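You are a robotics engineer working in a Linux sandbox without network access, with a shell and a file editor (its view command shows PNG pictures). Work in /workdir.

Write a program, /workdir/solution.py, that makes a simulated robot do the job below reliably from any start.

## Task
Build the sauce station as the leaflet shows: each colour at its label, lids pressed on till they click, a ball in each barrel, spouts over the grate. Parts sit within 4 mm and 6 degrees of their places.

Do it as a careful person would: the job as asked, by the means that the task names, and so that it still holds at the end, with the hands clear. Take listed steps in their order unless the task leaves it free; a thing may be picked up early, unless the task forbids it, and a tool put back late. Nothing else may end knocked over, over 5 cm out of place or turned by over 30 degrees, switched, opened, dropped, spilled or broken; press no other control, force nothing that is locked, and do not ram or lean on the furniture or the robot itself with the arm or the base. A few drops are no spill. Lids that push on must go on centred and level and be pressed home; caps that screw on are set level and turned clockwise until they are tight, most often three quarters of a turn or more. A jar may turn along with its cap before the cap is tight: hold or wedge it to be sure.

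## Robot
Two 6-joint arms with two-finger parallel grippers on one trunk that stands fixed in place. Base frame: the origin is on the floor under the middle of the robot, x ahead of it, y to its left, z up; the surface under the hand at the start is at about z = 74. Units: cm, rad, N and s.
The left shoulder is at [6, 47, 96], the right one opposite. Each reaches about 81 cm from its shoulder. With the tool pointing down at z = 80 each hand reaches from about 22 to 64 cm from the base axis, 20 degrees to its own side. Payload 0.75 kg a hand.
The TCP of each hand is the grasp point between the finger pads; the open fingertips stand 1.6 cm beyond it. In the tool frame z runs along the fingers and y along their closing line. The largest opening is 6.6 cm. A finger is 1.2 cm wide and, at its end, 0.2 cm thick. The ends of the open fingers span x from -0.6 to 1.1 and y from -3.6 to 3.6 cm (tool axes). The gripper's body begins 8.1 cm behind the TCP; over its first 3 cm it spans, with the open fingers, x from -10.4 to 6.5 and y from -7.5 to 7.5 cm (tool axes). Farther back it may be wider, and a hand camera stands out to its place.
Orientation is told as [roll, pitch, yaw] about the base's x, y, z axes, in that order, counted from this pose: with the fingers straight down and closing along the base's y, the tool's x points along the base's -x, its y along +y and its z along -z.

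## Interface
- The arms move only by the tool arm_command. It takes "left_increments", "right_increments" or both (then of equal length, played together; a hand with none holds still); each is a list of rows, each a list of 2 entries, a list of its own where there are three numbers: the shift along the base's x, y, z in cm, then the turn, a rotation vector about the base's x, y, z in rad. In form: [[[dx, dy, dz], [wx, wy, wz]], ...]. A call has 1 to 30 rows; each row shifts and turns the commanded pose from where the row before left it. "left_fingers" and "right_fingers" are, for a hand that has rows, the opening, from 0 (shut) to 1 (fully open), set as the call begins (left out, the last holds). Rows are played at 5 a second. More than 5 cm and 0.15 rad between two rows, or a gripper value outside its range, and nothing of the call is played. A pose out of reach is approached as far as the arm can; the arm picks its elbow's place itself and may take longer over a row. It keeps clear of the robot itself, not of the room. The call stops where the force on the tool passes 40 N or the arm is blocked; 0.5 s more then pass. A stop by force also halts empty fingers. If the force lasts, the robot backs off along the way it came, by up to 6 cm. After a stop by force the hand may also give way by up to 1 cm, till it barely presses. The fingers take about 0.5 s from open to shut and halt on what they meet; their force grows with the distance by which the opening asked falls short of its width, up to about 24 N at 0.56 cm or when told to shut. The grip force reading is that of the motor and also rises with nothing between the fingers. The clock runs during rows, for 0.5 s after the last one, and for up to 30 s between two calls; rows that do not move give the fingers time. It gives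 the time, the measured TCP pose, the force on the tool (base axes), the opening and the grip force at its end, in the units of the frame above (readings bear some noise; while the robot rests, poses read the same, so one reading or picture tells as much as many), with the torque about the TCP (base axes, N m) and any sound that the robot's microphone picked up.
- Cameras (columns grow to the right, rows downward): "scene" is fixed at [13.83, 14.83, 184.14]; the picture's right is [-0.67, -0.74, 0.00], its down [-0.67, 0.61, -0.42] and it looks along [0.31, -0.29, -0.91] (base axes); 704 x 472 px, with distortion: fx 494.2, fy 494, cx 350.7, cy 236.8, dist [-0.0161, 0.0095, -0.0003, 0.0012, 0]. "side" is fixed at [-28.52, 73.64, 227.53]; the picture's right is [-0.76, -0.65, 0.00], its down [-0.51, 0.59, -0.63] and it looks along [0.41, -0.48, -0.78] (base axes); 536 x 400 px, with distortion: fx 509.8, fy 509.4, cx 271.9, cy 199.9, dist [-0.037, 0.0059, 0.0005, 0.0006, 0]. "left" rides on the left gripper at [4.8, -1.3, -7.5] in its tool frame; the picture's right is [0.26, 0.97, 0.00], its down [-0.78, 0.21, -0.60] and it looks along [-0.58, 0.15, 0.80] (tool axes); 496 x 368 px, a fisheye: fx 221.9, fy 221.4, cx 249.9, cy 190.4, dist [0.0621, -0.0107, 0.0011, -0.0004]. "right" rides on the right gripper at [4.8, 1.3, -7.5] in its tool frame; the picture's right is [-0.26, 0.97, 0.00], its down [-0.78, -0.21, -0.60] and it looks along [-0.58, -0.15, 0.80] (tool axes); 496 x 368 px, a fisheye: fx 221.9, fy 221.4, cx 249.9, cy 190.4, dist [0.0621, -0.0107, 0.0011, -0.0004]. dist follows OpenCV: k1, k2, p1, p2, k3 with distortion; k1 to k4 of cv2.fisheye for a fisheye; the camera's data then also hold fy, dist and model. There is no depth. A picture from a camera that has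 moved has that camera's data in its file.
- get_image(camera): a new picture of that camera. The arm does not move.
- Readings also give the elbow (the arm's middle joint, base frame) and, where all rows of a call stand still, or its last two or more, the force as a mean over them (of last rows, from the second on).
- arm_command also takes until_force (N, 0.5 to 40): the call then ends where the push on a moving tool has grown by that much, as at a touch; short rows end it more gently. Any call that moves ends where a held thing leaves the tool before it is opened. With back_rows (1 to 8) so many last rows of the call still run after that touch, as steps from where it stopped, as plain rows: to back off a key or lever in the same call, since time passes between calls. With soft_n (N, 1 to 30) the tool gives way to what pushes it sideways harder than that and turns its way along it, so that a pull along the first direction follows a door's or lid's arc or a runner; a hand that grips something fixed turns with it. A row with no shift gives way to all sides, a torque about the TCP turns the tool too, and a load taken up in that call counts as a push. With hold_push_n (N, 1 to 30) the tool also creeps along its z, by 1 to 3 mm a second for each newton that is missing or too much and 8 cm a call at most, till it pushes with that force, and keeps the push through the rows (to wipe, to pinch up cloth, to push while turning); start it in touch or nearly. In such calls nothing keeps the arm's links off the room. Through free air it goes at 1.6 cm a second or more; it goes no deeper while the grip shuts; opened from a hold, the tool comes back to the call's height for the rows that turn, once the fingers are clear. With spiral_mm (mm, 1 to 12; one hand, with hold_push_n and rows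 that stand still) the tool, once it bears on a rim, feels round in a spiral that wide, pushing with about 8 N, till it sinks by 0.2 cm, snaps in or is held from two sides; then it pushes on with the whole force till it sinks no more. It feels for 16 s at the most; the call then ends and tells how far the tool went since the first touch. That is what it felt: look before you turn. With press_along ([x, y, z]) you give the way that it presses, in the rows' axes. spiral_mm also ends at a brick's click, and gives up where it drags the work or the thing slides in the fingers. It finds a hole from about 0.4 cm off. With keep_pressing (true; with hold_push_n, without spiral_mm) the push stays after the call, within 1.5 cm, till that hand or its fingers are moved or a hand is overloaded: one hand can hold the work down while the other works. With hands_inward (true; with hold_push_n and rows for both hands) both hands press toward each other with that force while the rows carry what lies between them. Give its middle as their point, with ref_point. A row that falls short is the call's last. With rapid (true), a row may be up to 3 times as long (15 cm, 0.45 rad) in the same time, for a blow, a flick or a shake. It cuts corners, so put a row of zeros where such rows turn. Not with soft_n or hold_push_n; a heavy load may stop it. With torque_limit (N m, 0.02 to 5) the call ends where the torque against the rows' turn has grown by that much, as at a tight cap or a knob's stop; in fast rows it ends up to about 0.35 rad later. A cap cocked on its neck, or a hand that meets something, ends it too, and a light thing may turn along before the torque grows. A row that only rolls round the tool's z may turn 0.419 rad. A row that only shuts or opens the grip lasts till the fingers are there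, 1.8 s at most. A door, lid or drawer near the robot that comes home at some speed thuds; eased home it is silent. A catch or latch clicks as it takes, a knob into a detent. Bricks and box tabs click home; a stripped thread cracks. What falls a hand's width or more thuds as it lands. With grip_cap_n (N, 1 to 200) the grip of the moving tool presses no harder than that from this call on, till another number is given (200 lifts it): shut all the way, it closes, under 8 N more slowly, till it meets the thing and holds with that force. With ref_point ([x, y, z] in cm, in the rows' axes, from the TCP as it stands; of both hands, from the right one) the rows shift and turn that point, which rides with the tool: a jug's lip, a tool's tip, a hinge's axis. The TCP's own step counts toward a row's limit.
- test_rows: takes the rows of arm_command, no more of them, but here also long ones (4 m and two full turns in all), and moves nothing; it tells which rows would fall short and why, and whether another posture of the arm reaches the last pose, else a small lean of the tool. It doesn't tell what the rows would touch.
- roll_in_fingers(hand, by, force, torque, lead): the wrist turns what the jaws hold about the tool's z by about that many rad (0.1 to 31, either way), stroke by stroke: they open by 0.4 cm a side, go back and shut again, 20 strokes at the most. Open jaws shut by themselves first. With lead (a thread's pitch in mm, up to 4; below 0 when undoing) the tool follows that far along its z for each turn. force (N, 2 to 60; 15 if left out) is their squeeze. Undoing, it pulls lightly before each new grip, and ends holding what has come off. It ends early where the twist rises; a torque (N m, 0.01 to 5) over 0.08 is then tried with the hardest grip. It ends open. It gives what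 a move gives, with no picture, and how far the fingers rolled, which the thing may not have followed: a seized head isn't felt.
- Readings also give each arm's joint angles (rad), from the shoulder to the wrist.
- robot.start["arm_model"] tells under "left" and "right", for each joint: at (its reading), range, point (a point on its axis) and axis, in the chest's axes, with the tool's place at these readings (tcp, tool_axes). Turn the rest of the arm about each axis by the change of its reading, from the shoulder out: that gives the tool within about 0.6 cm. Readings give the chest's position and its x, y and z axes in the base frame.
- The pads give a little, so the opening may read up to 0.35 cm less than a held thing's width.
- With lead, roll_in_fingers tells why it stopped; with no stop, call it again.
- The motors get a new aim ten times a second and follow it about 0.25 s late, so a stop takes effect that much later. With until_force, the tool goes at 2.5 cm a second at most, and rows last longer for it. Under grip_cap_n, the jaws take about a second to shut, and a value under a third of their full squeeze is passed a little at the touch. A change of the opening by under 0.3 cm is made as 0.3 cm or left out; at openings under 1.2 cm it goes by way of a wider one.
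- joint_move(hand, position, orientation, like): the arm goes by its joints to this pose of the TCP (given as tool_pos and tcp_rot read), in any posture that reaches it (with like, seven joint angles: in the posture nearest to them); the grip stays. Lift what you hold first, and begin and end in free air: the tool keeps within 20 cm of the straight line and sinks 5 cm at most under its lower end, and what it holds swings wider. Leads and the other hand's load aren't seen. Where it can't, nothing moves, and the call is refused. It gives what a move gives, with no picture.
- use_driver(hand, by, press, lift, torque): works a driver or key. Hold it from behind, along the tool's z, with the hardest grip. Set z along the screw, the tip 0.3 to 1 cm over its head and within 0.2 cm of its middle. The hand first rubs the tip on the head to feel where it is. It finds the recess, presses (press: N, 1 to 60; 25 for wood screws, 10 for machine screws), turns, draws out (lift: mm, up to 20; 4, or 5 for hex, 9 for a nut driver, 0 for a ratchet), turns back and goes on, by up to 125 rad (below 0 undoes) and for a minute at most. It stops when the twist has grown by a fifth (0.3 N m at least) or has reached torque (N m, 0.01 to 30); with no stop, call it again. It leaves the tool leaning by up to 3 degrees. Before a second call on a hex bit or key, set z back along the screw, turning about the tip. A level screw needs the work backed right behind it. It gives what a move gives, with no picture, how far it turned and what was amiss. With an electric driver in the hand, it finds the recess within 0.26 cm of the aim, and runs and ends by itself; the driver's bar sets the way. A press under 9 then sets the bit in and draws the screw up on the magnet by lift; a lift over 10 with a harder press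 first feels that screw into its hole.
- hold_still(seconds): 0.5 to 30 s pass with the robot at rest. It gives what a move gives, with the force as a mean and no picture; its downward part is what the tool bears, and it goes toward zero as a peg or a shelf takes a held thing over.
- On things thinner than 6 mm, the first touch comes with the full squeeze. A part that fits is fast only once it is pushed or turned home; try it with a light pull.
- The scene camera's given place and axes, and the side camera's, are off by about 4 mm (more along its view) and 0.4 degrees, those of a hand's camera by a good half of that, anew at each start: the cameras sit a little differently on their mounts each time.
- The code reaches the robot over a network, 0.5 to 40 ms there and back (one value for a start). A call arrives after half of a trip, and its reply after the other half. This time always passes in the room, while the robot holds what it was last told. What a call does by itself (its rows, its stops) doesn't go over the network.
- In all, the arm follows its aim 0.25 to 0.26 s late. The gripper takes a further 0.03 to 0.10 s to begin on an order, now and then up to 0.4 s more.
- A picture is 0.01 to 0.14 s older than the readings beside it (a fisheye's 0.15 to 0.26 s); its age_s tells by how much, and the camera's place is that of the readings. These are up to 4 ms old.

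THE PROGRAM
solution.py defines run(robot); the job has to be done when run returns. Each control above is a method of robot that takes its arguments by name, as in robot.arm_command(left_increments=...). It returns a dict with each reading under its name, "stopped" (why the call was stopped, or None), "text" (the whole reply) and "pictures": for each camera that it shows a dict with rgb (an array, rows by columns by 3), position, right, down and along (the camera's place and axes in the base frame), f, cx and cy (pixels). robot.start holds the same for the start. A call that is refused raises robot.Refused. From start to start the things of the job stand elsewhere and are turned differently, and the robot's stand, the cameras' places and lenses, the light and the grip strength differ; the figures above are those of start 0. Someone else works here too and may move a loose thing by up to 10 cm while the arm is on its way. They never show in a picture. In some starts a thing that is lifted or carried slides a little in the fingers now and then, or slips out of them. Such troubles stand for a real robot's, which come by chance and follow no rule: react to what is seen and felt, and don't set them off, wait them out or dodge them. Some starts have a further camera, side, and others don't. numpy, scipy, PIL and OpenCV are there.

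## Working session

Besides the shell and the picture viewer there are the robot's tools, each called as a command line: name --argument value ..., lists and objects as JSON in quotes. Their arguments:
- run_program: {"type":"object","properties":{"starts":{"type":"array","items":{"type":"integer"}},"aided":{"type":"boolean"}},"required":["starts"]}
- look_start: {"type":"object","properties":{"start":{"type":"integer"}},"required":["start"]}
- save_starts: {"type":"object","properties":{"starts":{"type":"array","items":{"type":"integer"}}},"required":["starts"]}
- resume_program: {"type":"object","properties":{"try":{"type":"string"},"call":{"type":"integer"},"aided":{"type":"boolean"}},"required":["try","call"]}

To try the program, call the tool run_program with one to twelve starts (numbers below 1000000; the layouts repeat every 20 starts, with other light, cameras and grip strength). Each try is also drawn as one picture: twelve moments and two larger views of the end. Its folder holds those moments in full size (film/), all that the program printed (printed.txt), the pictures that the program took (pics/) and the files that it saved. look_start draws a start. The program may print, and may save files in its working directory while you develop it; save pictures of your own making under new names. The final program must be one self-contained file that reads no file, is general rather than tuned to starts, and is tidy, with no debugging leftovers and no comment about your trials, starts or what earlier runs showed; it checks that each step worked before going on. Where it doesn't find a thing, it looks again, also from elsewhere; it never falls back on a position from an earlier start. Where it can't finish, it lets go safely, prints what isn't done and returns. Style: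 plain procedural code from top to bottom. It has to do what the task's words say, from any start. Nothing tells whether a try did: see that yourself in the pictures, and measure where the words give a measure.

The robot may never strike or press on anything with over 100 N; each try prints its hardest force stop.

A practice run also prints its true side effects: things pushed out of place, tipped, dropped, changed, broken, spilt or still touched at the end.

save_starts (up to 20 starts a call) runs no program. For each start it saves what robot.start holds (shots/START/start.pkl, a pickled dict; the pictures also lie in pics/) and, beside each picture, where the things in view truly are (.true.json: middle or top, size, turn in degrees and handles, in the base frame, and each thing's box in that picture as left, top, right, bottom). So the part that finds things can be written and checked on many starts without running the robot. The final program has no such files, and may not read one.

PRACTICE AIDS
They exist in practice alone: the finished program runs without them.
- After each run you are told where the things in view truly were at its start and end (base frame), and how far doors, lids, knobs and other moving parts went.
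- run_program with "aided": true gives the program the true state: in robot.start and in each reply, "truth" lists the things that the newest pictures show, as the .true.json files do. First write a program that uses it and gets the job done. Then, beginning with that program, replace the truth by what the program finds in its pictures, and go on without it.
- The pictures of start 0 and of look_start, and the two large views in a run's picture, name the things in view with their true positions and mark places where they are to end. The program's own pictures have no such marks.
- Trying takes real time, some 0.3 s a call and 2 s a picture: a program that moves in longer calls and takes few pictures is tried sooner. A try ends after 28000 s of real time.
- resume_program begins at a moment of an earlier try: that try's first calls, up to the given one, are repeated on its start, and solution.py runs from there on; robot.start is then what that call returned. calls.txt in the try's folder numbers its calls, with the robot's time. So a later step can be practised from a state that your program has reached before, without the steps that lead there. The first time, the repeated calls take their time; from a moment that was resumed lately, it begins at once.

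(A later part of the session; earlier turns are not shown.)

View /workdir/tmp/sc0.png

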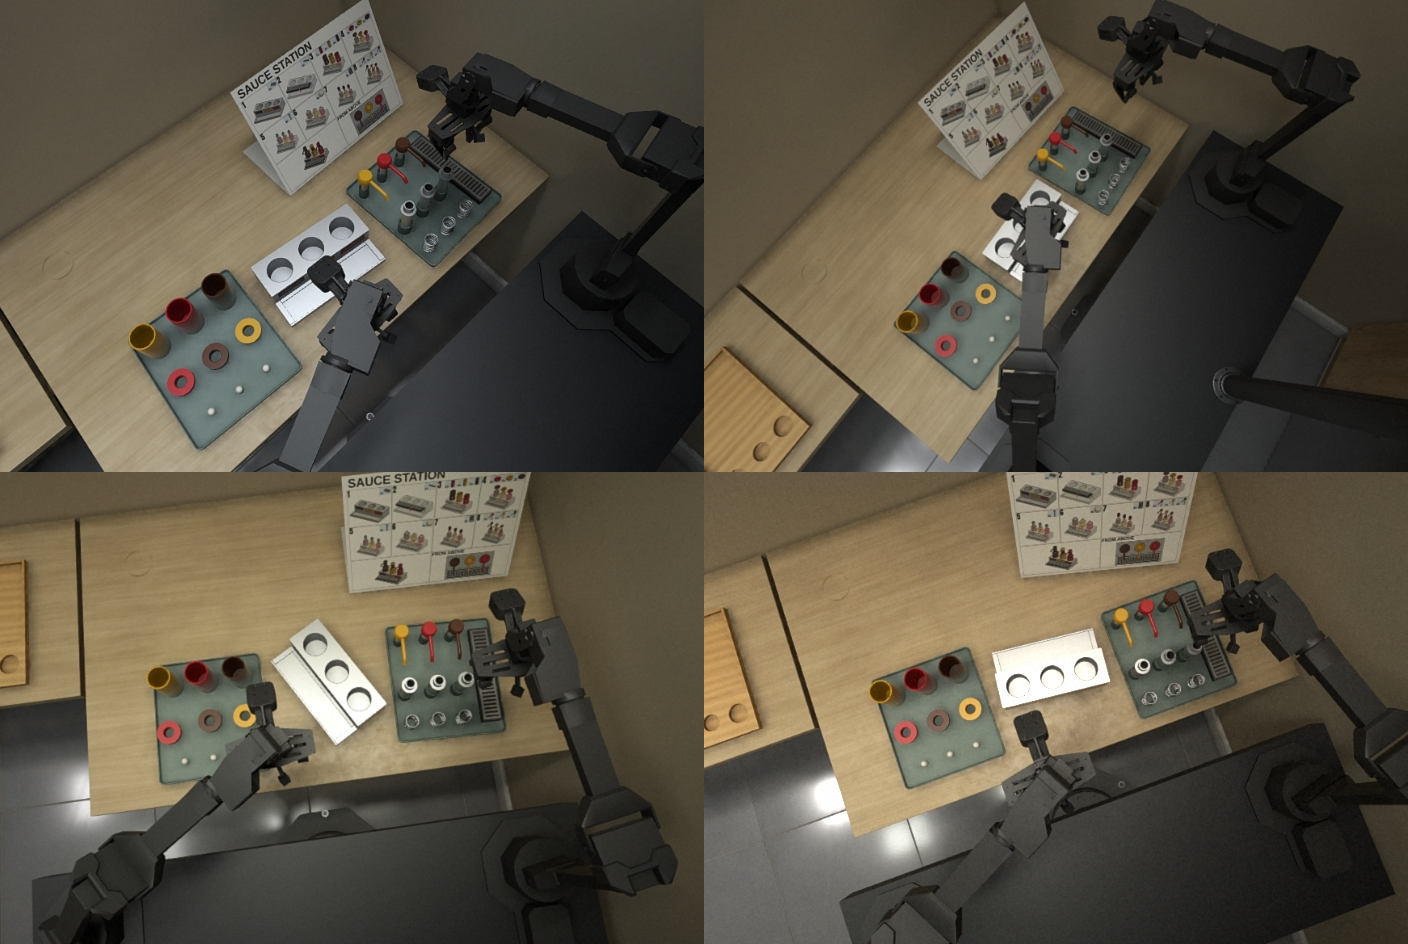

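View /workdir/tmp/sc4.png

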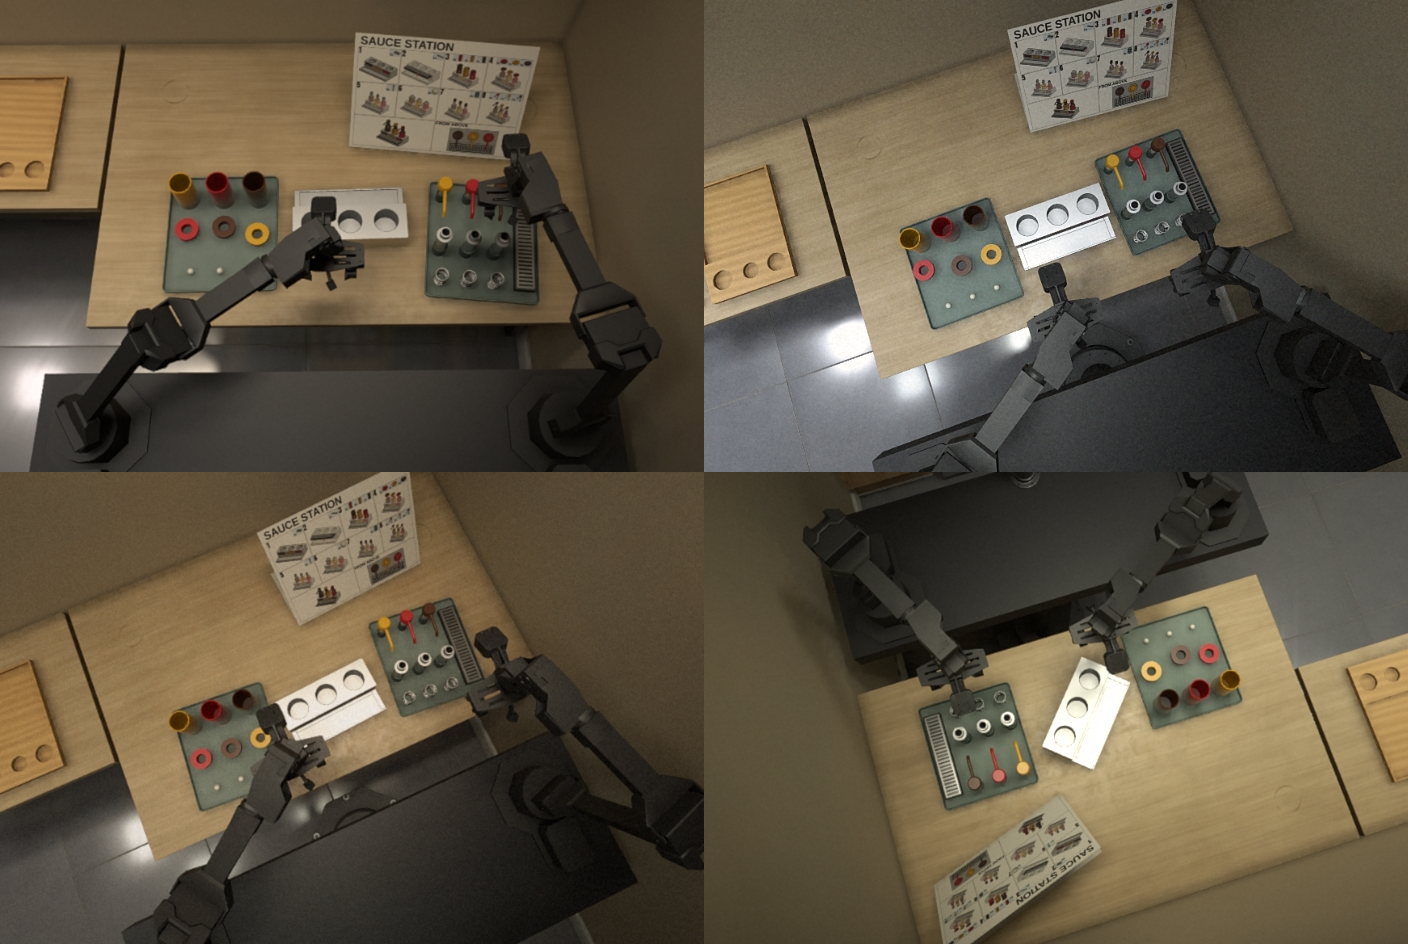

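View /workdir/tmp/sc8.png

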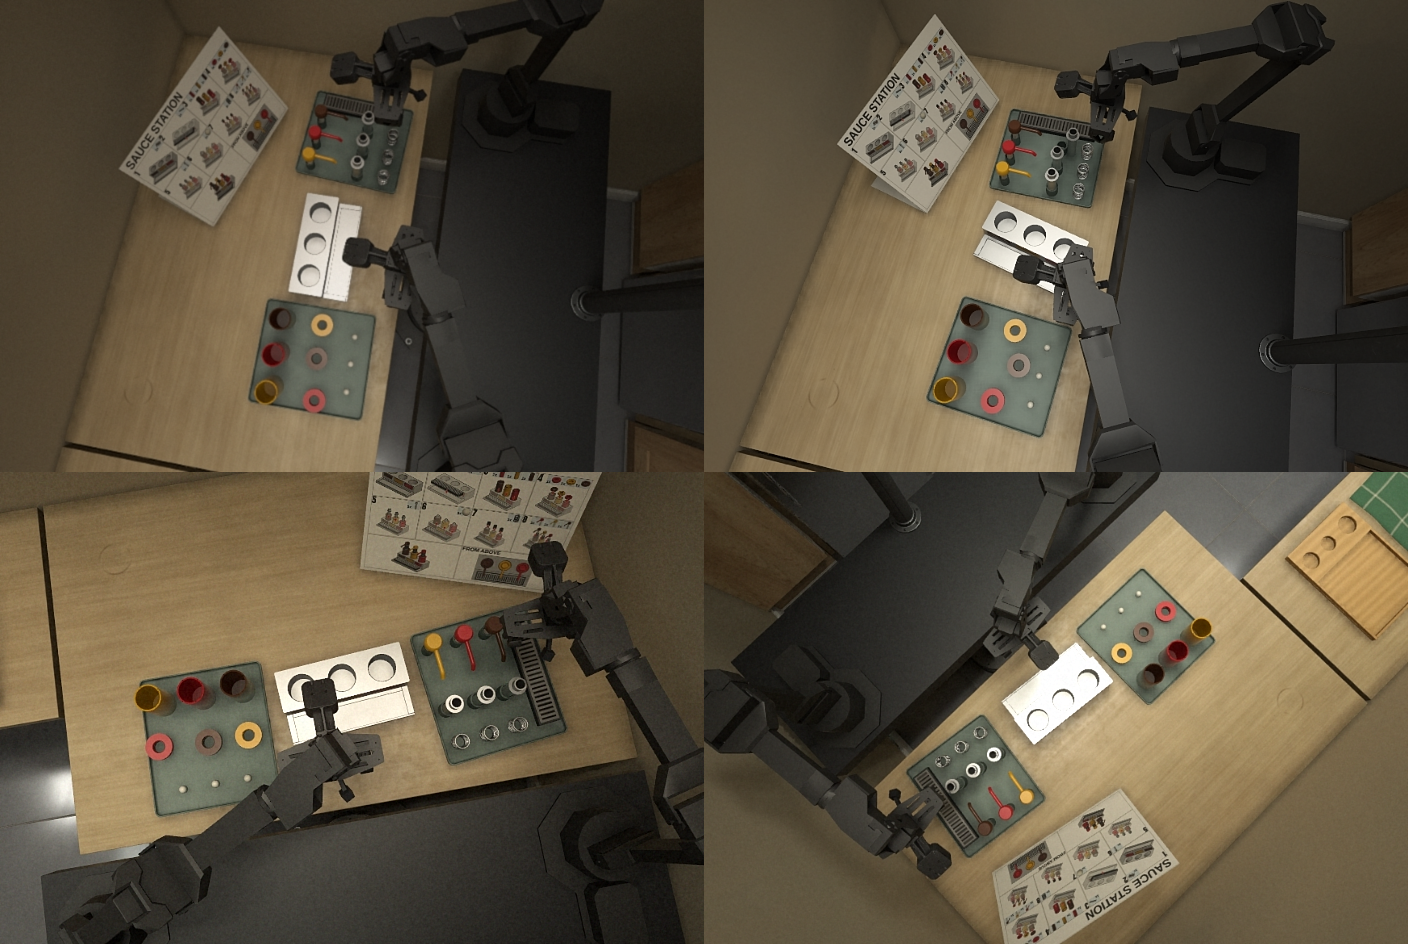

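View /workdir/tmp/sc12.png

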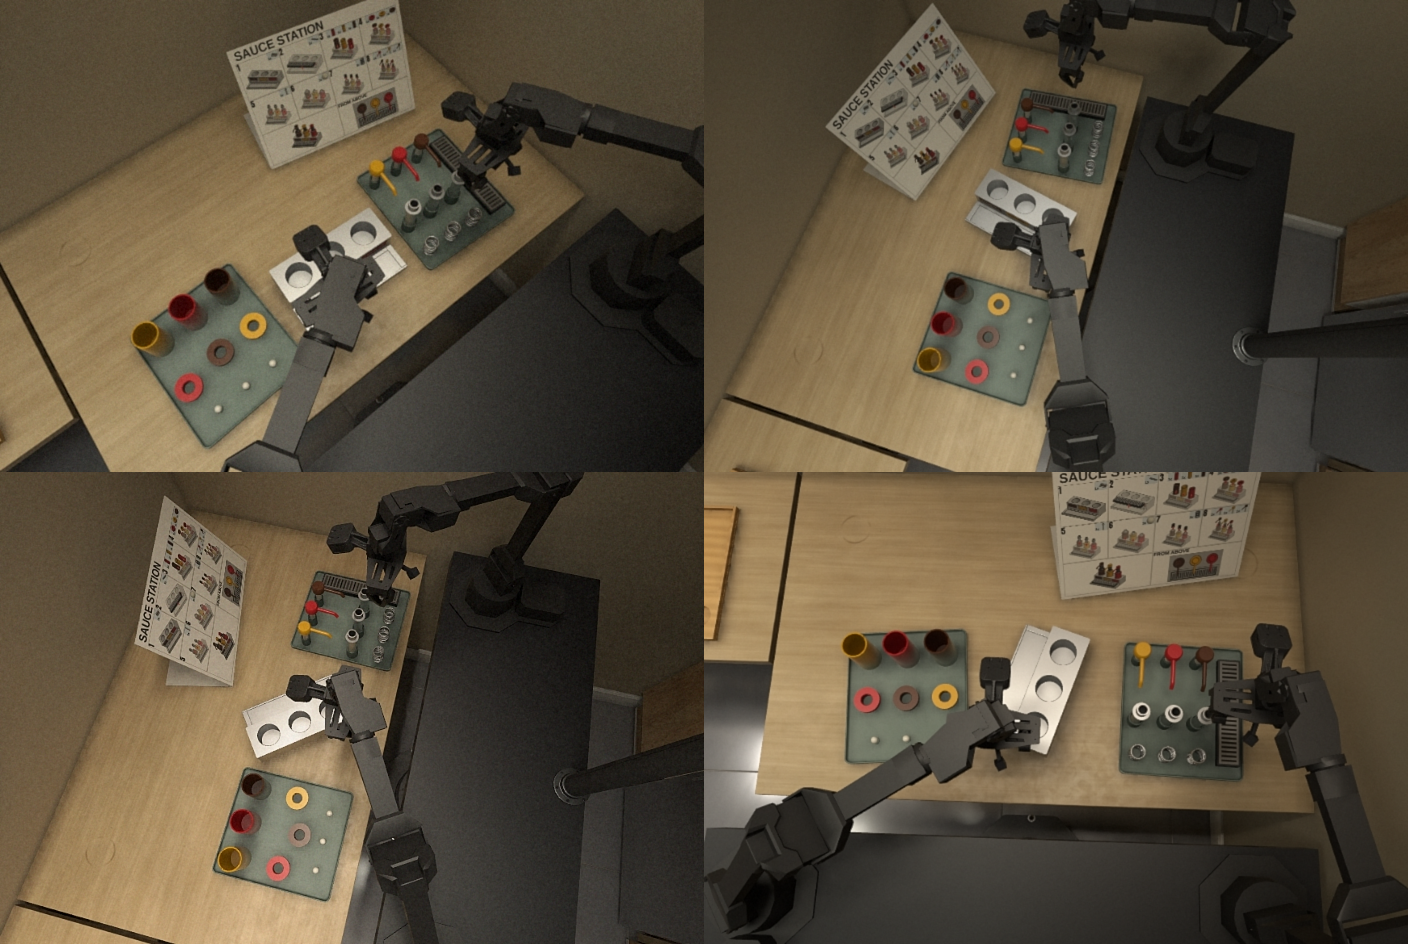

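View /workdir/tmp/sc16.png

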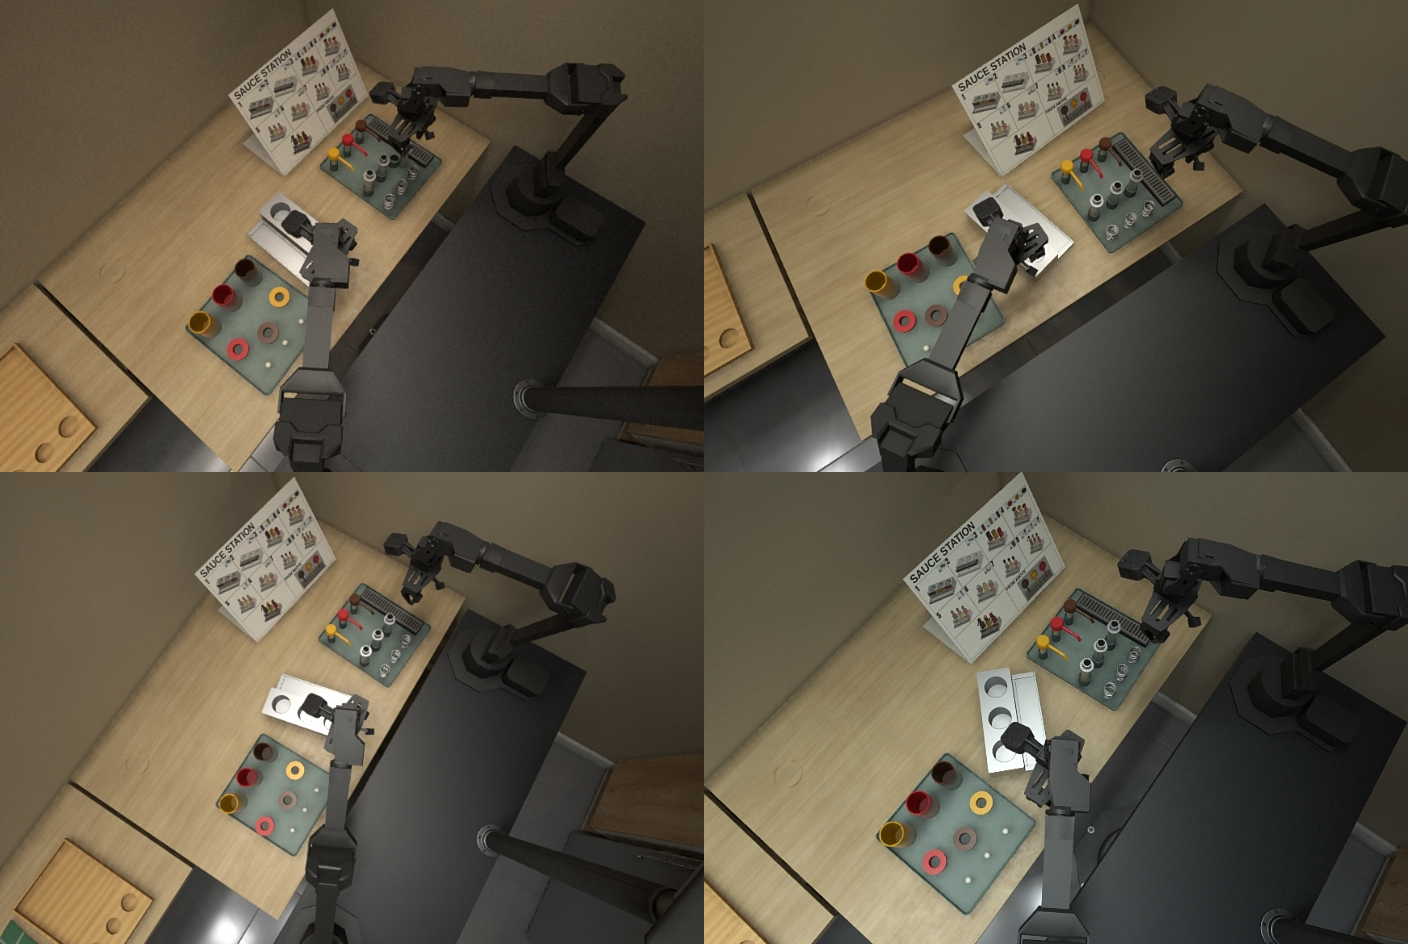

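```bash
cd /workdir; grep -E "station|red sauce jar|red plunger|brown plunger" /tmp/all.txt | awk '{printf "%s %s %s%s%s %s | ", $1,$2,$(NF-8),$(NF-7),$(NF-6),$(NF-2)} /station/{print ""}'; awk '{print $1,$2}' /tmp/all.txt | sort | uniq -c
```

```text
brown plunger [55.8,-43.6,79.1] -87.0 | red plunger [55.4,-37.0,79.1] -87.0 | red sauce [60.1,21.1,79.4] -93.0 | sauce station [50.4,-8.9,77.3] -95.0 | 
brown plunger [52.0,-37.3,79.1] -87.0 | red plunger [51.6,-30.7,79.1] -87.0 | red sauce [53.8,26.2,79.4] -90.0 | sauce station [43.6,-4.4,77.3] -88.0 | 
brown plunger [59.2,-40.8,79.1] -92.0 | red plunger [59.4,-34.2,79.1] -92.0 | red sauce [58.8,21.2,79.4] -90.0 | sauce station [54.0,-8.5,77.3] -150.0 | 
brown plunger [55.6,-37.6,79.1] -90.0 | red plunger [55.6,-31.0,79.1] -90.0 | red sauce [60.5,27.1,79.4] -90.0 | sauce station [53.5,-4.0,77.3] 84.0 | 
brown plunger [57.3,-40.4,79.1] -95.0 | red plunger [57.9,-33.8,79.1] -95.0 | red sauce [61.8,26.6,79.4] -89.0 | sauce station [56.3,-4.6,77.3] 91.0 | 
brown plunger [66.0,-34.4,79.1] -88.0 | red plunger [65.9,-27.8,79.1] -88.0 | red sauce [66.6,26.9,79.4] -89.0 | sauce station [57.2,-2.6,77.3] -90.0 | 
brown plunger [58.8,-44.4,79.1] -96.0 | red plunger [59.5,-37.8,79.1] -96.0 | red sauce [59.7,20.6,79.4] -95.0 | sauce station [48.7,-9.1,77.3] -86.0 | 
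brown plunger [56.8,-38.0,79.1] -90.0 | red plunger [56.8,-31.4,79.1] -90.0 | red sauce [53.8,26.2,79.4] -90.0 | sauce station [50.2,-3.7,77.3] 139.0 | 
brown plunger [52.1,-40.4,79.1] -94.0 | red plunger [52.5,-33.8,79.1] -94.0 | red sauce [54.1,25.6,79.4] -89.0 | sauce station [46.7,-3.8,77.3] -89.0 | 
brown plunger [50.6,-46.4,79.1] -90.0 | red plunger [50.6,-39.8,79.1] -90.0 | red sauce [51.7,15.0,79.4] -95.0 | sauce station [41.9,-14.2,77.3] 166.0 | 
brown plunger [49.1,-37.4,79.1] -84.0 | red plunger [48.4,-30.9,79.1] -84.0 | red sauce [48.8,26.2,79.4] -90.0 | sauce station [43.7,-4.5,77.3] -86.0 | 
brown plunger [51.4,-41.1,79.1] -97.0 | red plunger [52.2,-34.5,79.1] -97.0 | red sauce [56.3,25.9,79.4] -91.0 | sauce station [41.3,-3.7,77.3] -96.0 | 
brown plunger [55.2,-37.8,79.1] -93.0 | red plunger [55.6,-31.2,79.1] -93.0 | red sauce [57.3,27.7,79.4] -87.0 | sauce station [45.9,-3.9,77.3] -93.0 | 
brown plunger [47.0,-48.6,79.1] -86.0 | red plunger [46.5,-42.0,79.1] -86.0 | red sauce [50.5,15.5,79.4] -90.0 | sauce station [42.3,-17.1,77.3] 167.0 | 
brown plunger [50.0,-39.6,79.1] -92.0 | red plunger [50.2,-33.0,79.1] -92.0 | red sauce [53.8,26.2,79.4] -90.0 | sauce station [49.7,-3.6,77.3] 37.0 | 
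brown plunger [54.0,-39.2,79.1] -92.0 | red plunger [54.2,-32.6,79.1] -92.0 | red sauce [56.9,26.0,79.4] -86.0 | sauce station [50.1,-3.6,77.3] 161.0 | 
brown plunger [55.9,-37.6,79.1] -91.0 | red plunger [56.0,-31.0,79.1] -91.0 | red sauce [54.7,26.8,79.4] -88.0 | sauce station [51.6,2.5,77.3] 178.0 | 
brown plunger [53.2,-35.7,79.1] -89.0 | red plunger [53.0,-29.1,79.1] -89.0 | red sauce [54.2,26.5,79.4] -91.0 | sauce station [49.6,-2.9,77.3] 14.0 | 
brown plunger [48.0,-44.1,79.1] -95.0 | red plunger [48.6,-37.5,79.1] -95.0 | red sauce [48.8,21.2,79.4] -90.0 | sauce station [45.2,-7.6,77.3] 12.0 | 
brown plunger [59.0,-37.6,79.1] -87.0 | red plunger [58.6,-31.0,79.1] -87.0 | red sauce [58.8,26.2,79.4] -90.0 | sauce station [55.5,-3.9,77.3] -44.0 | 
     20 == start
     20 brown plunger
     20 brown sauce
     60 pump barrel
     60 pump spring
     20 red plunger
     20 red sauce
     20 sauce station
     60 valve ball
     20 yellow plunger
     20 yellow sauce
```

```bash
cd /workdir; mkdir -p dev; cat > dev/geo.py <<'E'
import numpy as np, cv2
from scipy.spatial.transform import Rotation as Rot
def camR(p): return np.array([p['right'],p['down'],p['along']],float).T
def Kof(p): return np.array([[p['f'],0,p['cx']],[0,p['fy'],p['cy']],[0,0,1.]])
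def rays(p,uv):
    uv=np.asarray(uv,float).reshape(-1,1,2)
    if p['model']=='fisheye': n=cv2.fisheye.undistortPoints(uv,Kof(p),np.array(p['dist'],float)).reshape(-1,2)
    else: n=cv2.undistortPoints(uv,Kof(p),np.array(p['dist'],float)).reshape(-1,2)
    d=np.c_[n,np.ones(len(n))]@camR(p).T
    return d/np.linalg.norm(d,axis=1,keepdims=True)
def onz(p,uv,z):
    d=rays(p,uv); o=np.array(p['position'],float)
    return o+d*((z-o[2])/d[:,2:3])
def proj(p,X):
    X=np.asarray(X,float).reshape(-1,3)
    c=(X-np.array(p['position']))@camR(p)
    k=p['dist']
    if p['model']=='fisheye':
        r=np.hypot(c[:,0],c[:,1])+1e-12; t=np.arctan2(r,c[:,2]); t2=t*t
        s=t*(1+t2*(k[0]+t2*(k[1]+t2*(k[2]+t2*k[3]))))/r
        x,y=c[:,0]*s,c[:,1]*s
    else:
        a,b=c[:,0]/c[:,2],c[:,1]/c[:,2]; r2=a*a+b*b; s=1+r2*(k[0]+r2*(k[1]+r2*k[4]))
        x=a*s+2*k[2]*a*b+k[3]*(r2+2*a*a); y=b*s+k[2]*(r2+2*b*b)+2*k[3]*a*b
    return np.c_[p['f']*x+p['cx'],p['fy']*y+p['cy']]
E
python3 -c "
import sys;sys.path.insert(0,'dev')
from geo import *
import pickle
d=pickle.load(open('shots/0/start.pkl','rb'))
p=d['pictures']['scene']
print(onz(p,[(292,194),(402,105),(244,153)],74))
for z in (95,100,105): print(onz(p,[(231,92),(369,0)],z))
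im=cv2.imread('shots/10/pics/000_scene.png')[0:130,350:610]
im2=cv2.imread('shots/4/pics/000_scene.png')[25:165,340:550]
cv2.imwrite('tmp/a.png',np.vstack([cv2.resize(im,(1040,520),interpolation=cv2.INTER_CUBIC),cv2.resize(im2,(1040,693),interpolation=cv2.INTER_CUBIC)]))
"
```

```text
[[ 70.97988643 -16.99521291  74.        ]
 [ 72.36868984 -58.21305307  74.        ]
 [ 89.42865255 -15.55275369  74.        ]]
[[ 90.63355324 -17.80794048  95.        ]
 [ 91.18294426 -62.20965946  95.        ]]
[[ 86.32552355 -15.97722809 100.        ]
 [ 86.84409839 -57.88838622 100.        ]]
[[ 82.01749387 -14.1465157  105.        ]
 [ 82.50525251 -53.56711297 105.        ]]
```

View /workdir/tmp/a.png

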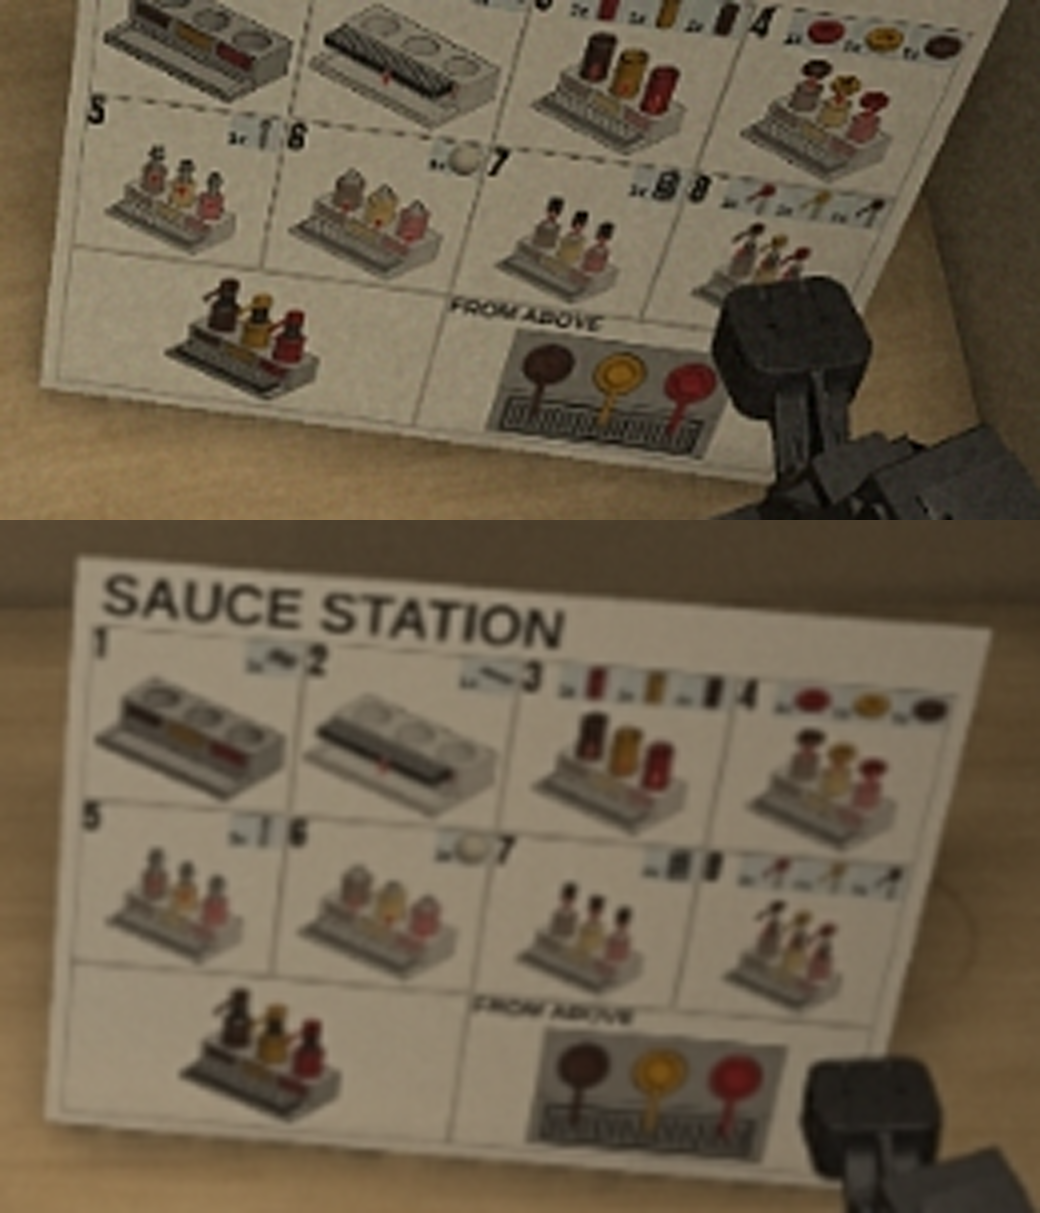

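```bash
cd /workdir; cat > dev/base0.py <<'E'
import numpy as np, cv2, pickle, time
from scipy.spatial.transform import Rotation as Rot
R0=np.diag([-1.,1.,-1.])
def rpyR(r): return Rot.from_euler('xyz',r).as_matrix()@R0
S={}
LOG=[]
def init(robot):
    S['robot']=robot; S['r']=robot.start
    S['cmd']={h:(np.array(robot.start[h+'_tool_pos']),rpyR(robot.start[h+'_tcp_rot'])) for h in('left','right')}
def pose(h): return np.array(S['r'][h+'_tool_pos']),rpyR(S['r'][h+'_tcp_rot'])
def go(h,p,R,step=3.0,rstep=0.12,f=None,still=0,**kw):
    p0,Ra=S['cmd'][h]; p=np.array(p,float)
    w=Rot.from_matrix(R@Ra.T).as_rotvec(); d=p-p0
    n=int(max(1,np.ceil(np.linalg.norm(d)/step),np.ceil(np.linalg.norm(w)/rstep)))
    rows=[[list(d/n),list(w/n)]]*n+[[[0,0,0],[0,0,0]]]*still
    while rows:
        a={h+'_increments':rows[:30]}; rows=rows[30:]
        if f is not None: a[h+'_fingers']=f
        S['r']=S['robot'].arm_command(**a,**kw)
    S['cmd'][h]=(p,R)
    q,Q=pose(h)
    print(h,'t',S['r']['time'],'cmd',np.round(p,2),'err',np.round(q-p,2),'rot',np.round(np.degrees(Rot.from_matrix(Q@R.T).as_rotvec()),1),'F',S['r'][h+'_force'],'w',S['r'][h+'_gripper_width'],S['r']['stopped'],list(S['r'].get('pictures',{})))
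    return S['r']
def snap(c,tag=''):
    r=S['robot'].get_image(camera=c)
    LOG.append((tag,c,r,{k:v for k,v in S['r'].items() if k!='pictures'}))
    return r
def dump(): pickle.dump(LOG,open('log.pkl','wb'))
def E(roll=0,pitch=0,yaw=0): return rpyR(np.radians([roll,pitch,yaw]))
E
cat dev/base0.py > solution.py; cat >> solution.py <<'E'
def run(robot):
    init(robot)
    print([a for a in dir(robot) if not a.startswith('_')])
    r=go('right',[60,-28,105],E(0,-40,0)); print(r['text']); print(r.keys())
    r=snap('right'); print(r['text'], r.keys())
    go('right',[68,-25,101],E(0,-35,0)); snap('right')
    go('right',[68,-35,101],E(0,-35,0)); snap('right')
    go('right',[68,-47,101],E(0,-35,0)); snap('right')
    go('right',[66,-47,92],E(0,-35,0)); snap('right')
    go('right',[66,-36,92],E(0,-35,0)); snap('right')
    go('right',[66,-25,92],E(0,-35,0)); snap('right')
    go('right',[50,-37,96],E(0,0,0)); snap('right')
    go('right',[40,-37,93],E(0,0,0)); snap('right')
    go('right',[33,-38,83],E(0,-20,0)); snap('right')
    go('right',[33,-38,95],E(0,0,0))
    go('left',[38,-8,86],E(0,0,0)); snap('left')
    go('left',[50,-8,90],E(0,20,0)); snap('left')
    go('left',[45,21,95],E(0,0,0)); snap('left')
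    go('left',[46,21,82],E(0,0,0)); snap('left')
    go('left',[46,21,92],E(0,0,0))
    go('left',[59,21,90],E(0,10,0)); snap('left')
    snap('scene')
    dump()
E
```

```text
(no output)
```

run_program --starts '[0]' --aided true

```text
start 0: the program ran to its end; ended at 26 s after 33 calls; force stops 0; side effects: none; picture: runs/002_start0/film.png
truly, at the start (base frame, cm): sauce station middle [50.4, -8.9, 77.3], turned -95.0 degrees; brown sauce jar middle [59.7, 12.4, 79.4], turned -93.0 degrees; pump barrel middle [44.5, -30.9, 80.4], turned -87.0 degrees; valve ball middle [41.5, 29.1, 75.2], turned -93.0 degrees; pump spring middle [37.0, -31.8, 76.6], turned -87.0 degrees; brown plunger middle [55.8, -43.6, 79.1], turned -87.0 degrees; yellow sauce jar middle [60.6, 29.8, 79.4], turned -93.0 degrees; pump barrel middle [44.8, -37.5, 80.4], turned -87.0 degrees; valve ball middle [41.2, 22.1, 75.2], turned -93.0 degrees; pump spring middle [37.4, -38.2, 76.6], turned -87.0 degrees; yellow plunger middle [55.1, -30.4, 79.1], turned -87.0 degrees; red sauce jar middle [60.1, 21.1, 79.4], turned -93.0 degrees; pump barrel middle [45.1, -44.1, 80.4], turned -87.0 degrees; valve ball middle [40.8, 15.1, 75.2], turned -93.0 degrees; pump spring middle [37.7, -44.5, 76.6], turned -87.0 degrees; red plunger middle [55.4, -37.0, 79.1], turned -87.0 degrees
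truly, at the end (base frame, cm): sauce station middle [50.4, -8.9, 77.3], turned -95.0 degrees; brown sauce jar middle [59.7, 12.4, 79.4], turned -93.0 degrees; pump barrel middle [44.5, -30.9, 80.4], turned -87.0 degrees; valve ball middle [41.5, 29.1, 75.2], turned -93.0 degrees; pump spring middle [37.0, -31.8, 76.6], turned -87.0 degrees; brown plunger middle [55.8, -43.6, 79.1], turned -87.0 degrees; yellow sauce jar middle [60.6, 29.8, 79.4], turned -93.0 degrees; pump barrel middle [44.8, -37.5, 80.4], turned -87.0 degrees; valve ball middle [41.2, 22.1, 75.2], turned -93.0 degrees; pump spring middle [37.4, -38.2, 76.6], turned -87.0 degrees; yellow plunger middle [55.1, -30.4, 79.1], turned -87.0 degrees; red sauce jar middle [60.1, 21.1, 79.4], turned -93.0 degrees; pump barrel middle [45.1, -44.1, 80.4], turned -87.0 degrees; valve ball middle [40.8, 15.1, 75.2], turned -93.0 degrees; pump spring middle [37.7, -44.5, 76.6], turned -87.0 degrees; red plunger middle [55.4, -37.0, 79.1], turned -87.0 degrees
 0.569]
right_elbow: [19.7, -40.7, 122.62]
right joints allow a turn about the tool's z of: [2.443, -3.491]
chest position: [-0.01, -0.0, 96.0]
chest axes: [[1.0, 0.0, 0.0], [0.0, 1.0, 0.0], [0.0, 0.0, 1.0]]
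dict_keys(['stopped', 'text', 'time', 'left_tool_pos', 'left_tcp_rot', 'left_force', 'left_moment', 'left_gripper_width', 'left_finger_force', 'left_joint angles', 'left_elbow', 'right_tool_pos', 'right_tcp_rot', 'right_force', 'right_moment', 'right_gripper_width', 'right_finger_force', 'right_joint angles', 'right_elbow', "right joints allow a turn about the tool's z of", 'chest position', 'chest axes', 'truth', 'pictures'])
taken dict_keys(['stopped', 'text', 'taken', 'truth', 'pictures'])
right t 3.5 cmd [ 68. -25. 101.] err [-0.23  0.02 -0.38] rot [-0.4 -0.2  0.4] F [-14.8, -5.4, -4.9] w 6.6 None []
right t 4.9 cmd [ 68. -35. 101.] err [ 0.14  0.15 -2.63] rot [-0.7  1.9 -0.2] F [16.2, 4.5, 2.2] w 6.6 None []
right t 6.3 cmd [ 68. -47. 101.] err [ 0.12  0.13 -2.59] rot [0. 2. 0.] F [15.5, -0.1, 1.1] w 6.6 None []
right t 7.7 cmd [ 66. -47.  92.] err [-0.25  0.08 -1.81] rot [0.1 1.6 0.1] F [10.3, 0.9, -1.3] w 6.6 None []
right t 9.0 cmd [ 66. -36.  92.] err [-0.32 -0.3  -0.17] rot [ 0.  -0.2  0. ] F [-10.1, -2.8, -1.0] w 6.6 None []
right t 10.4 cmd [ 66. -25.  92.] err [-0.3  -0.22 -0.26] rot [-0.2 -0.1  0.1] F [-9.2, -5.2, -0.8] w 6.6 None []
right t 12.5 cmd [ 50. -37.  96.] err [ 0.14  0.17 -1.2 ] rot [-0.3  0.8 -0.1] F [9.6, 3.3, -0.4] w 6.6 None []
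right t 13.9 cmd [ 40. -37.  93.] err [ 0.03 -0.14 -0.55] rot [-0.3  0.9  0. ] F [7.8, 1.7, -0.6] w 6.6 None []
right t 15.4 cmd [ 33. -38.  83.] err [-0.11 -0.23  0.1 ] rot [-0.5  0.4 -0.3] F [5.7, 1.7, -2.4] w 6.6 None []
right t 16.8 cmd [ 33. -38.  95.] err [-0.24 -0.08 -0.35] rot [-0.5  0.2 -0.1] F [-1.8, -0.1, -3.5] w 6.6 None []
left t 18.2 cmd [38. -8. 86.] err [-4.46  3.45  5.84] rot [0. 0. 0.] F [-3.0, 6.1, -0.8] w 6.6 None []
left t 18.9 cmd [50. -8. 90.] err [-16.42   3.49   1.52] rot [  0.2 -19.9  -0. ] F [1.2, -3.5, 1.8] w 6.6 None []
left t 21.8 cmd [45. 21. 95.] err [-16.49   3.26   1.9 ] rot [  0.3 -18.9  -0.3] F [4.4, -6.4, 1.3] w 6.6 None []
left t 23.4 cmd [46. 21. 82.] err [-16.48   3.28   2.87] rot [ -1.  -20.1  -0.2] F [0.4, -2.2, 4.5] w 6.6 None []
left t 24.7 cmd [46. 21. 92.] err [-16.66   3.69   1.38] rot [  0.5 -19.   -0.4] F [-0.2, -0.8, -5.7] w 6.6 None []
left t 26.3 cmd [59. 21. 90.] err [-16.75   3.59   2.22] rot [ -0.4 -20.1  -0.2] F [-7.0, 4.1, -1.5] w 6.6 None []
```

```bash
cd /workdir; ls runs/002_start0 runs/002_start0/pics | head -70; head -32 runs/002_start0/printed.txt; cut -c1-200 runs/002_start0/calls.txt | head -40
```

```text
runs/002_start0:
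calls.txt
film
film.png
log.pkl
pics
printed.txt
solution.py

runs/002_start0/pics:
000_left.json
000_left.png
000_right.json
000_right.png
000_scene.json
000_scene.png
000_side.json
000_side.png
002_right.json
002_right.png
004_right.json
004_right.png
006_right.json
006_right.png
009_right.json
009_right.png
011_right.json
011_right.png
013_right.json
013_right.png
015_right.json
015_right.png
018_right.json
018_right.png
020_right.json
020_right.png
022_right.json
022_right.png
026_left.json
026_left.png
028_left.json
028_left.png
030_left.json
030_left.png
033_left.json
033_left.png
036_left.json
036_left.png
037_scene.json
037_scene.png
['Refused', 'start']
right t 2.2 cmd [ 60. -28. 105.] err [-0.3  -0.38 -0.26] rot [-0.2  0.2  0.1] F [-8.7, -4.8, -1.0] w 6.6 None []
time: 2.2
left_tool_pos: [28.93, -1.11, 97.19]
left_tcp_rot: [0.014, 0.007, -0.002]
left_force: [1.7, -3.3, 0.9]
left_moment: [0.08, 0.05, 0.01]
left_gripper_width: 6.6
left_finger_force: 0.1
left_joint angles: [1.126, 0.689, 0.0, 0.822, 0.0, 1.648, 1.124]
left_elbow: [16.2, 25.6, 115.4]
right_tool_pos: [59.7, -28.38, 104.74]
right_tcp_rot: [-0.005, -0.695, 0.005]
right_force: [-8.7, -4.8, -1.0]
right_moment: [-0.08, 0.14, -0.06]
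right_gripper_width: 6.6
right_finger_force: 0.1
right_joint angles: [0.428, 0.319, 0.0, 1.333, -0.358, 0.873, 0.569]
right_elbow: [19.7, -40.7, 122.62]
right joints allow a turn about the tool's z of: [2.443, -3.491]
chest position: [-0.01, -0.0, 96.0]
chest axes: [[1.0, 0.0, 0.0], [0.0, 1.0, 0.0], [0.0, 0.0, 1.0]]
dict_keys(['stopped', 'text', 'time', 'left_tool_pos', 'left_tcp_rot', 'left_force', 'left_moment', 'left_gripper_width', 'left_finger_force', 'left_joint angles', 'left_elbow', 'right_tool_pos', 'right_tcp_rot', 'right_force', 'right_moment', 'right_gripper_width', 'right_finger_force', 'right_joint angles', 'right_elbow', "right joints allow a turn about the tool's z of", 'chest position', 'chest axes', 'truth', 'pictures'])
taken dict_keys(['stopped', 'text', 'taken', 'truth', 'pictures'])
right t 3.5 cmd [ 68. -25. 101.] err [-0.23  0.02 -0.38] rot [-0.4 -0.2  0.4] F [-14.8, -5.4, -4.9] w 6.6 None []
right t 4.9 cmd [ 68. -35. 101.] err [ 0.14  0.15 -2.63] rot [-0.7  1.9 -0.2] F [16.2, 4.5, 2.2] w 6.6 None []
right t 6.3 cmd [ 68. -47. 101.] err [ 0.12  0.13 -2.59] rot [0. 2. 0.] F [15.5, -0.1, 1.1] w 6.6 None []
right t 7.7 cmd [ 66. -47.  92.] err [-0.25  0.08 -1.81] rot [0.1 1.6 0.1] F [10.3, 0.9, -1.3] w 6.6 None []
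right t 9.0 cmd [ 66. -36.  92.] err [-0.32 -0.3  -0.17] rot [ 0.  -0.2  0. ] F [-10.1, -2.8, -1.0] w 6.6 None []
right t 10.4 cmd [ 66. -25.  92.] err [-0.3  -0.22 -0.26] rot [-0.2 -0.1  0.1] F [-9.2, -5.2, -0.8] w 6.6 None []
right t 12.5 cmd [ 50. -37.  96.] err [ 0.14  0.17 -1.2 ] rot [-0.3  0.8 -0.1] F [9.6, 3.3, -0.4] w 6.6 None []
right t 13.9 cmd [ 40. -37.  93.] err [ 0.03 -0.14 -0.55] rot [-0.3  0.9  0. ] F [7.8, 1.7, -0.6] w 6.6 None []
1 2.2 s arm_command
2 2.2 s get_image
3 3.5 s arm_command
4 3.6 s get_image
5 4.9 s arm_command
6 4.9 s get_image
7 6.3 s arm_command
8 6.3 s get_image
9 7.7 s arm_command
10 7.7 s get_image
11 9.0 s arm_command
12 9.1 s get_image
13 10.4 s arm_command
14 10.4 s get_image
15 12.5 s arm_command
16 12.5 s get_image
17 13.9 s arm_command
18 13.9 s get_image
19 15.4 s arm_command
20 15.5 s get_image
21 16.8 s arm_command
22 18.2 s arm_command
23 18.2 s get_image
24 18.9 s arm_command
25 19.0 s get_image
26 21.8 s arm_command
27 21.8 s get_image
28 23.4 s arm_command
29 23.4 s get_image
30 24.7 s arm_command
31 26.3 s arm_command
32 26.3 s get_image
33 26.4 s get_image
```

```bash
cd /workdir; cat > dev/mont.py <<'E'
import sys,cv2,numpy as np
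# usage: mont.py out cols scale rot files...
out,cols,sc,rot=sys.argv[1],int(sys.argv[2]),float(sys.argv[3]),int(sys.argv[4])
ims=[]
for f in sys.argv[5:]:
    im=cv2.imread(f)
    if rot: im=im[::-1,::-1].copy()
    if ims: im=cv2.resize(im,ims[0].shape[1::-1],interpolation=cv2.INTER_CUBIC)
    else: im=cv2.resize(im,None,fx=sc,fy=sc,interpolation=cv2.INTER_CUBIC)
    cv2.putText(im,f.split('/')[-1][:-4],(4,14),0,0.5,(0,255,0),1)
    ims.append(im)
while len(ims)%cols: ims.append(ims[0]*0)
cv2.imwrite(out,np.vstack([np.hstack(ims[i:i+cols]) for i in range(0,len(ims),cols)]))
E
P=runs/002_start0/pics; python3 dev/mont.py tmp/a.png 2 1.5 1 $P/004_right.png $P/006_right.png $P/009_right.png $P/011_right.png $P/013_right.png $P/015_right.png;  python3 dev/mont.py tmp/b.png 2 1.5 1 $P/018_right.png $P/020_right.png $P/022_right.png $P/026_left.png $P/030_left.png $P/036_left.png
```

```text
(no output)
```

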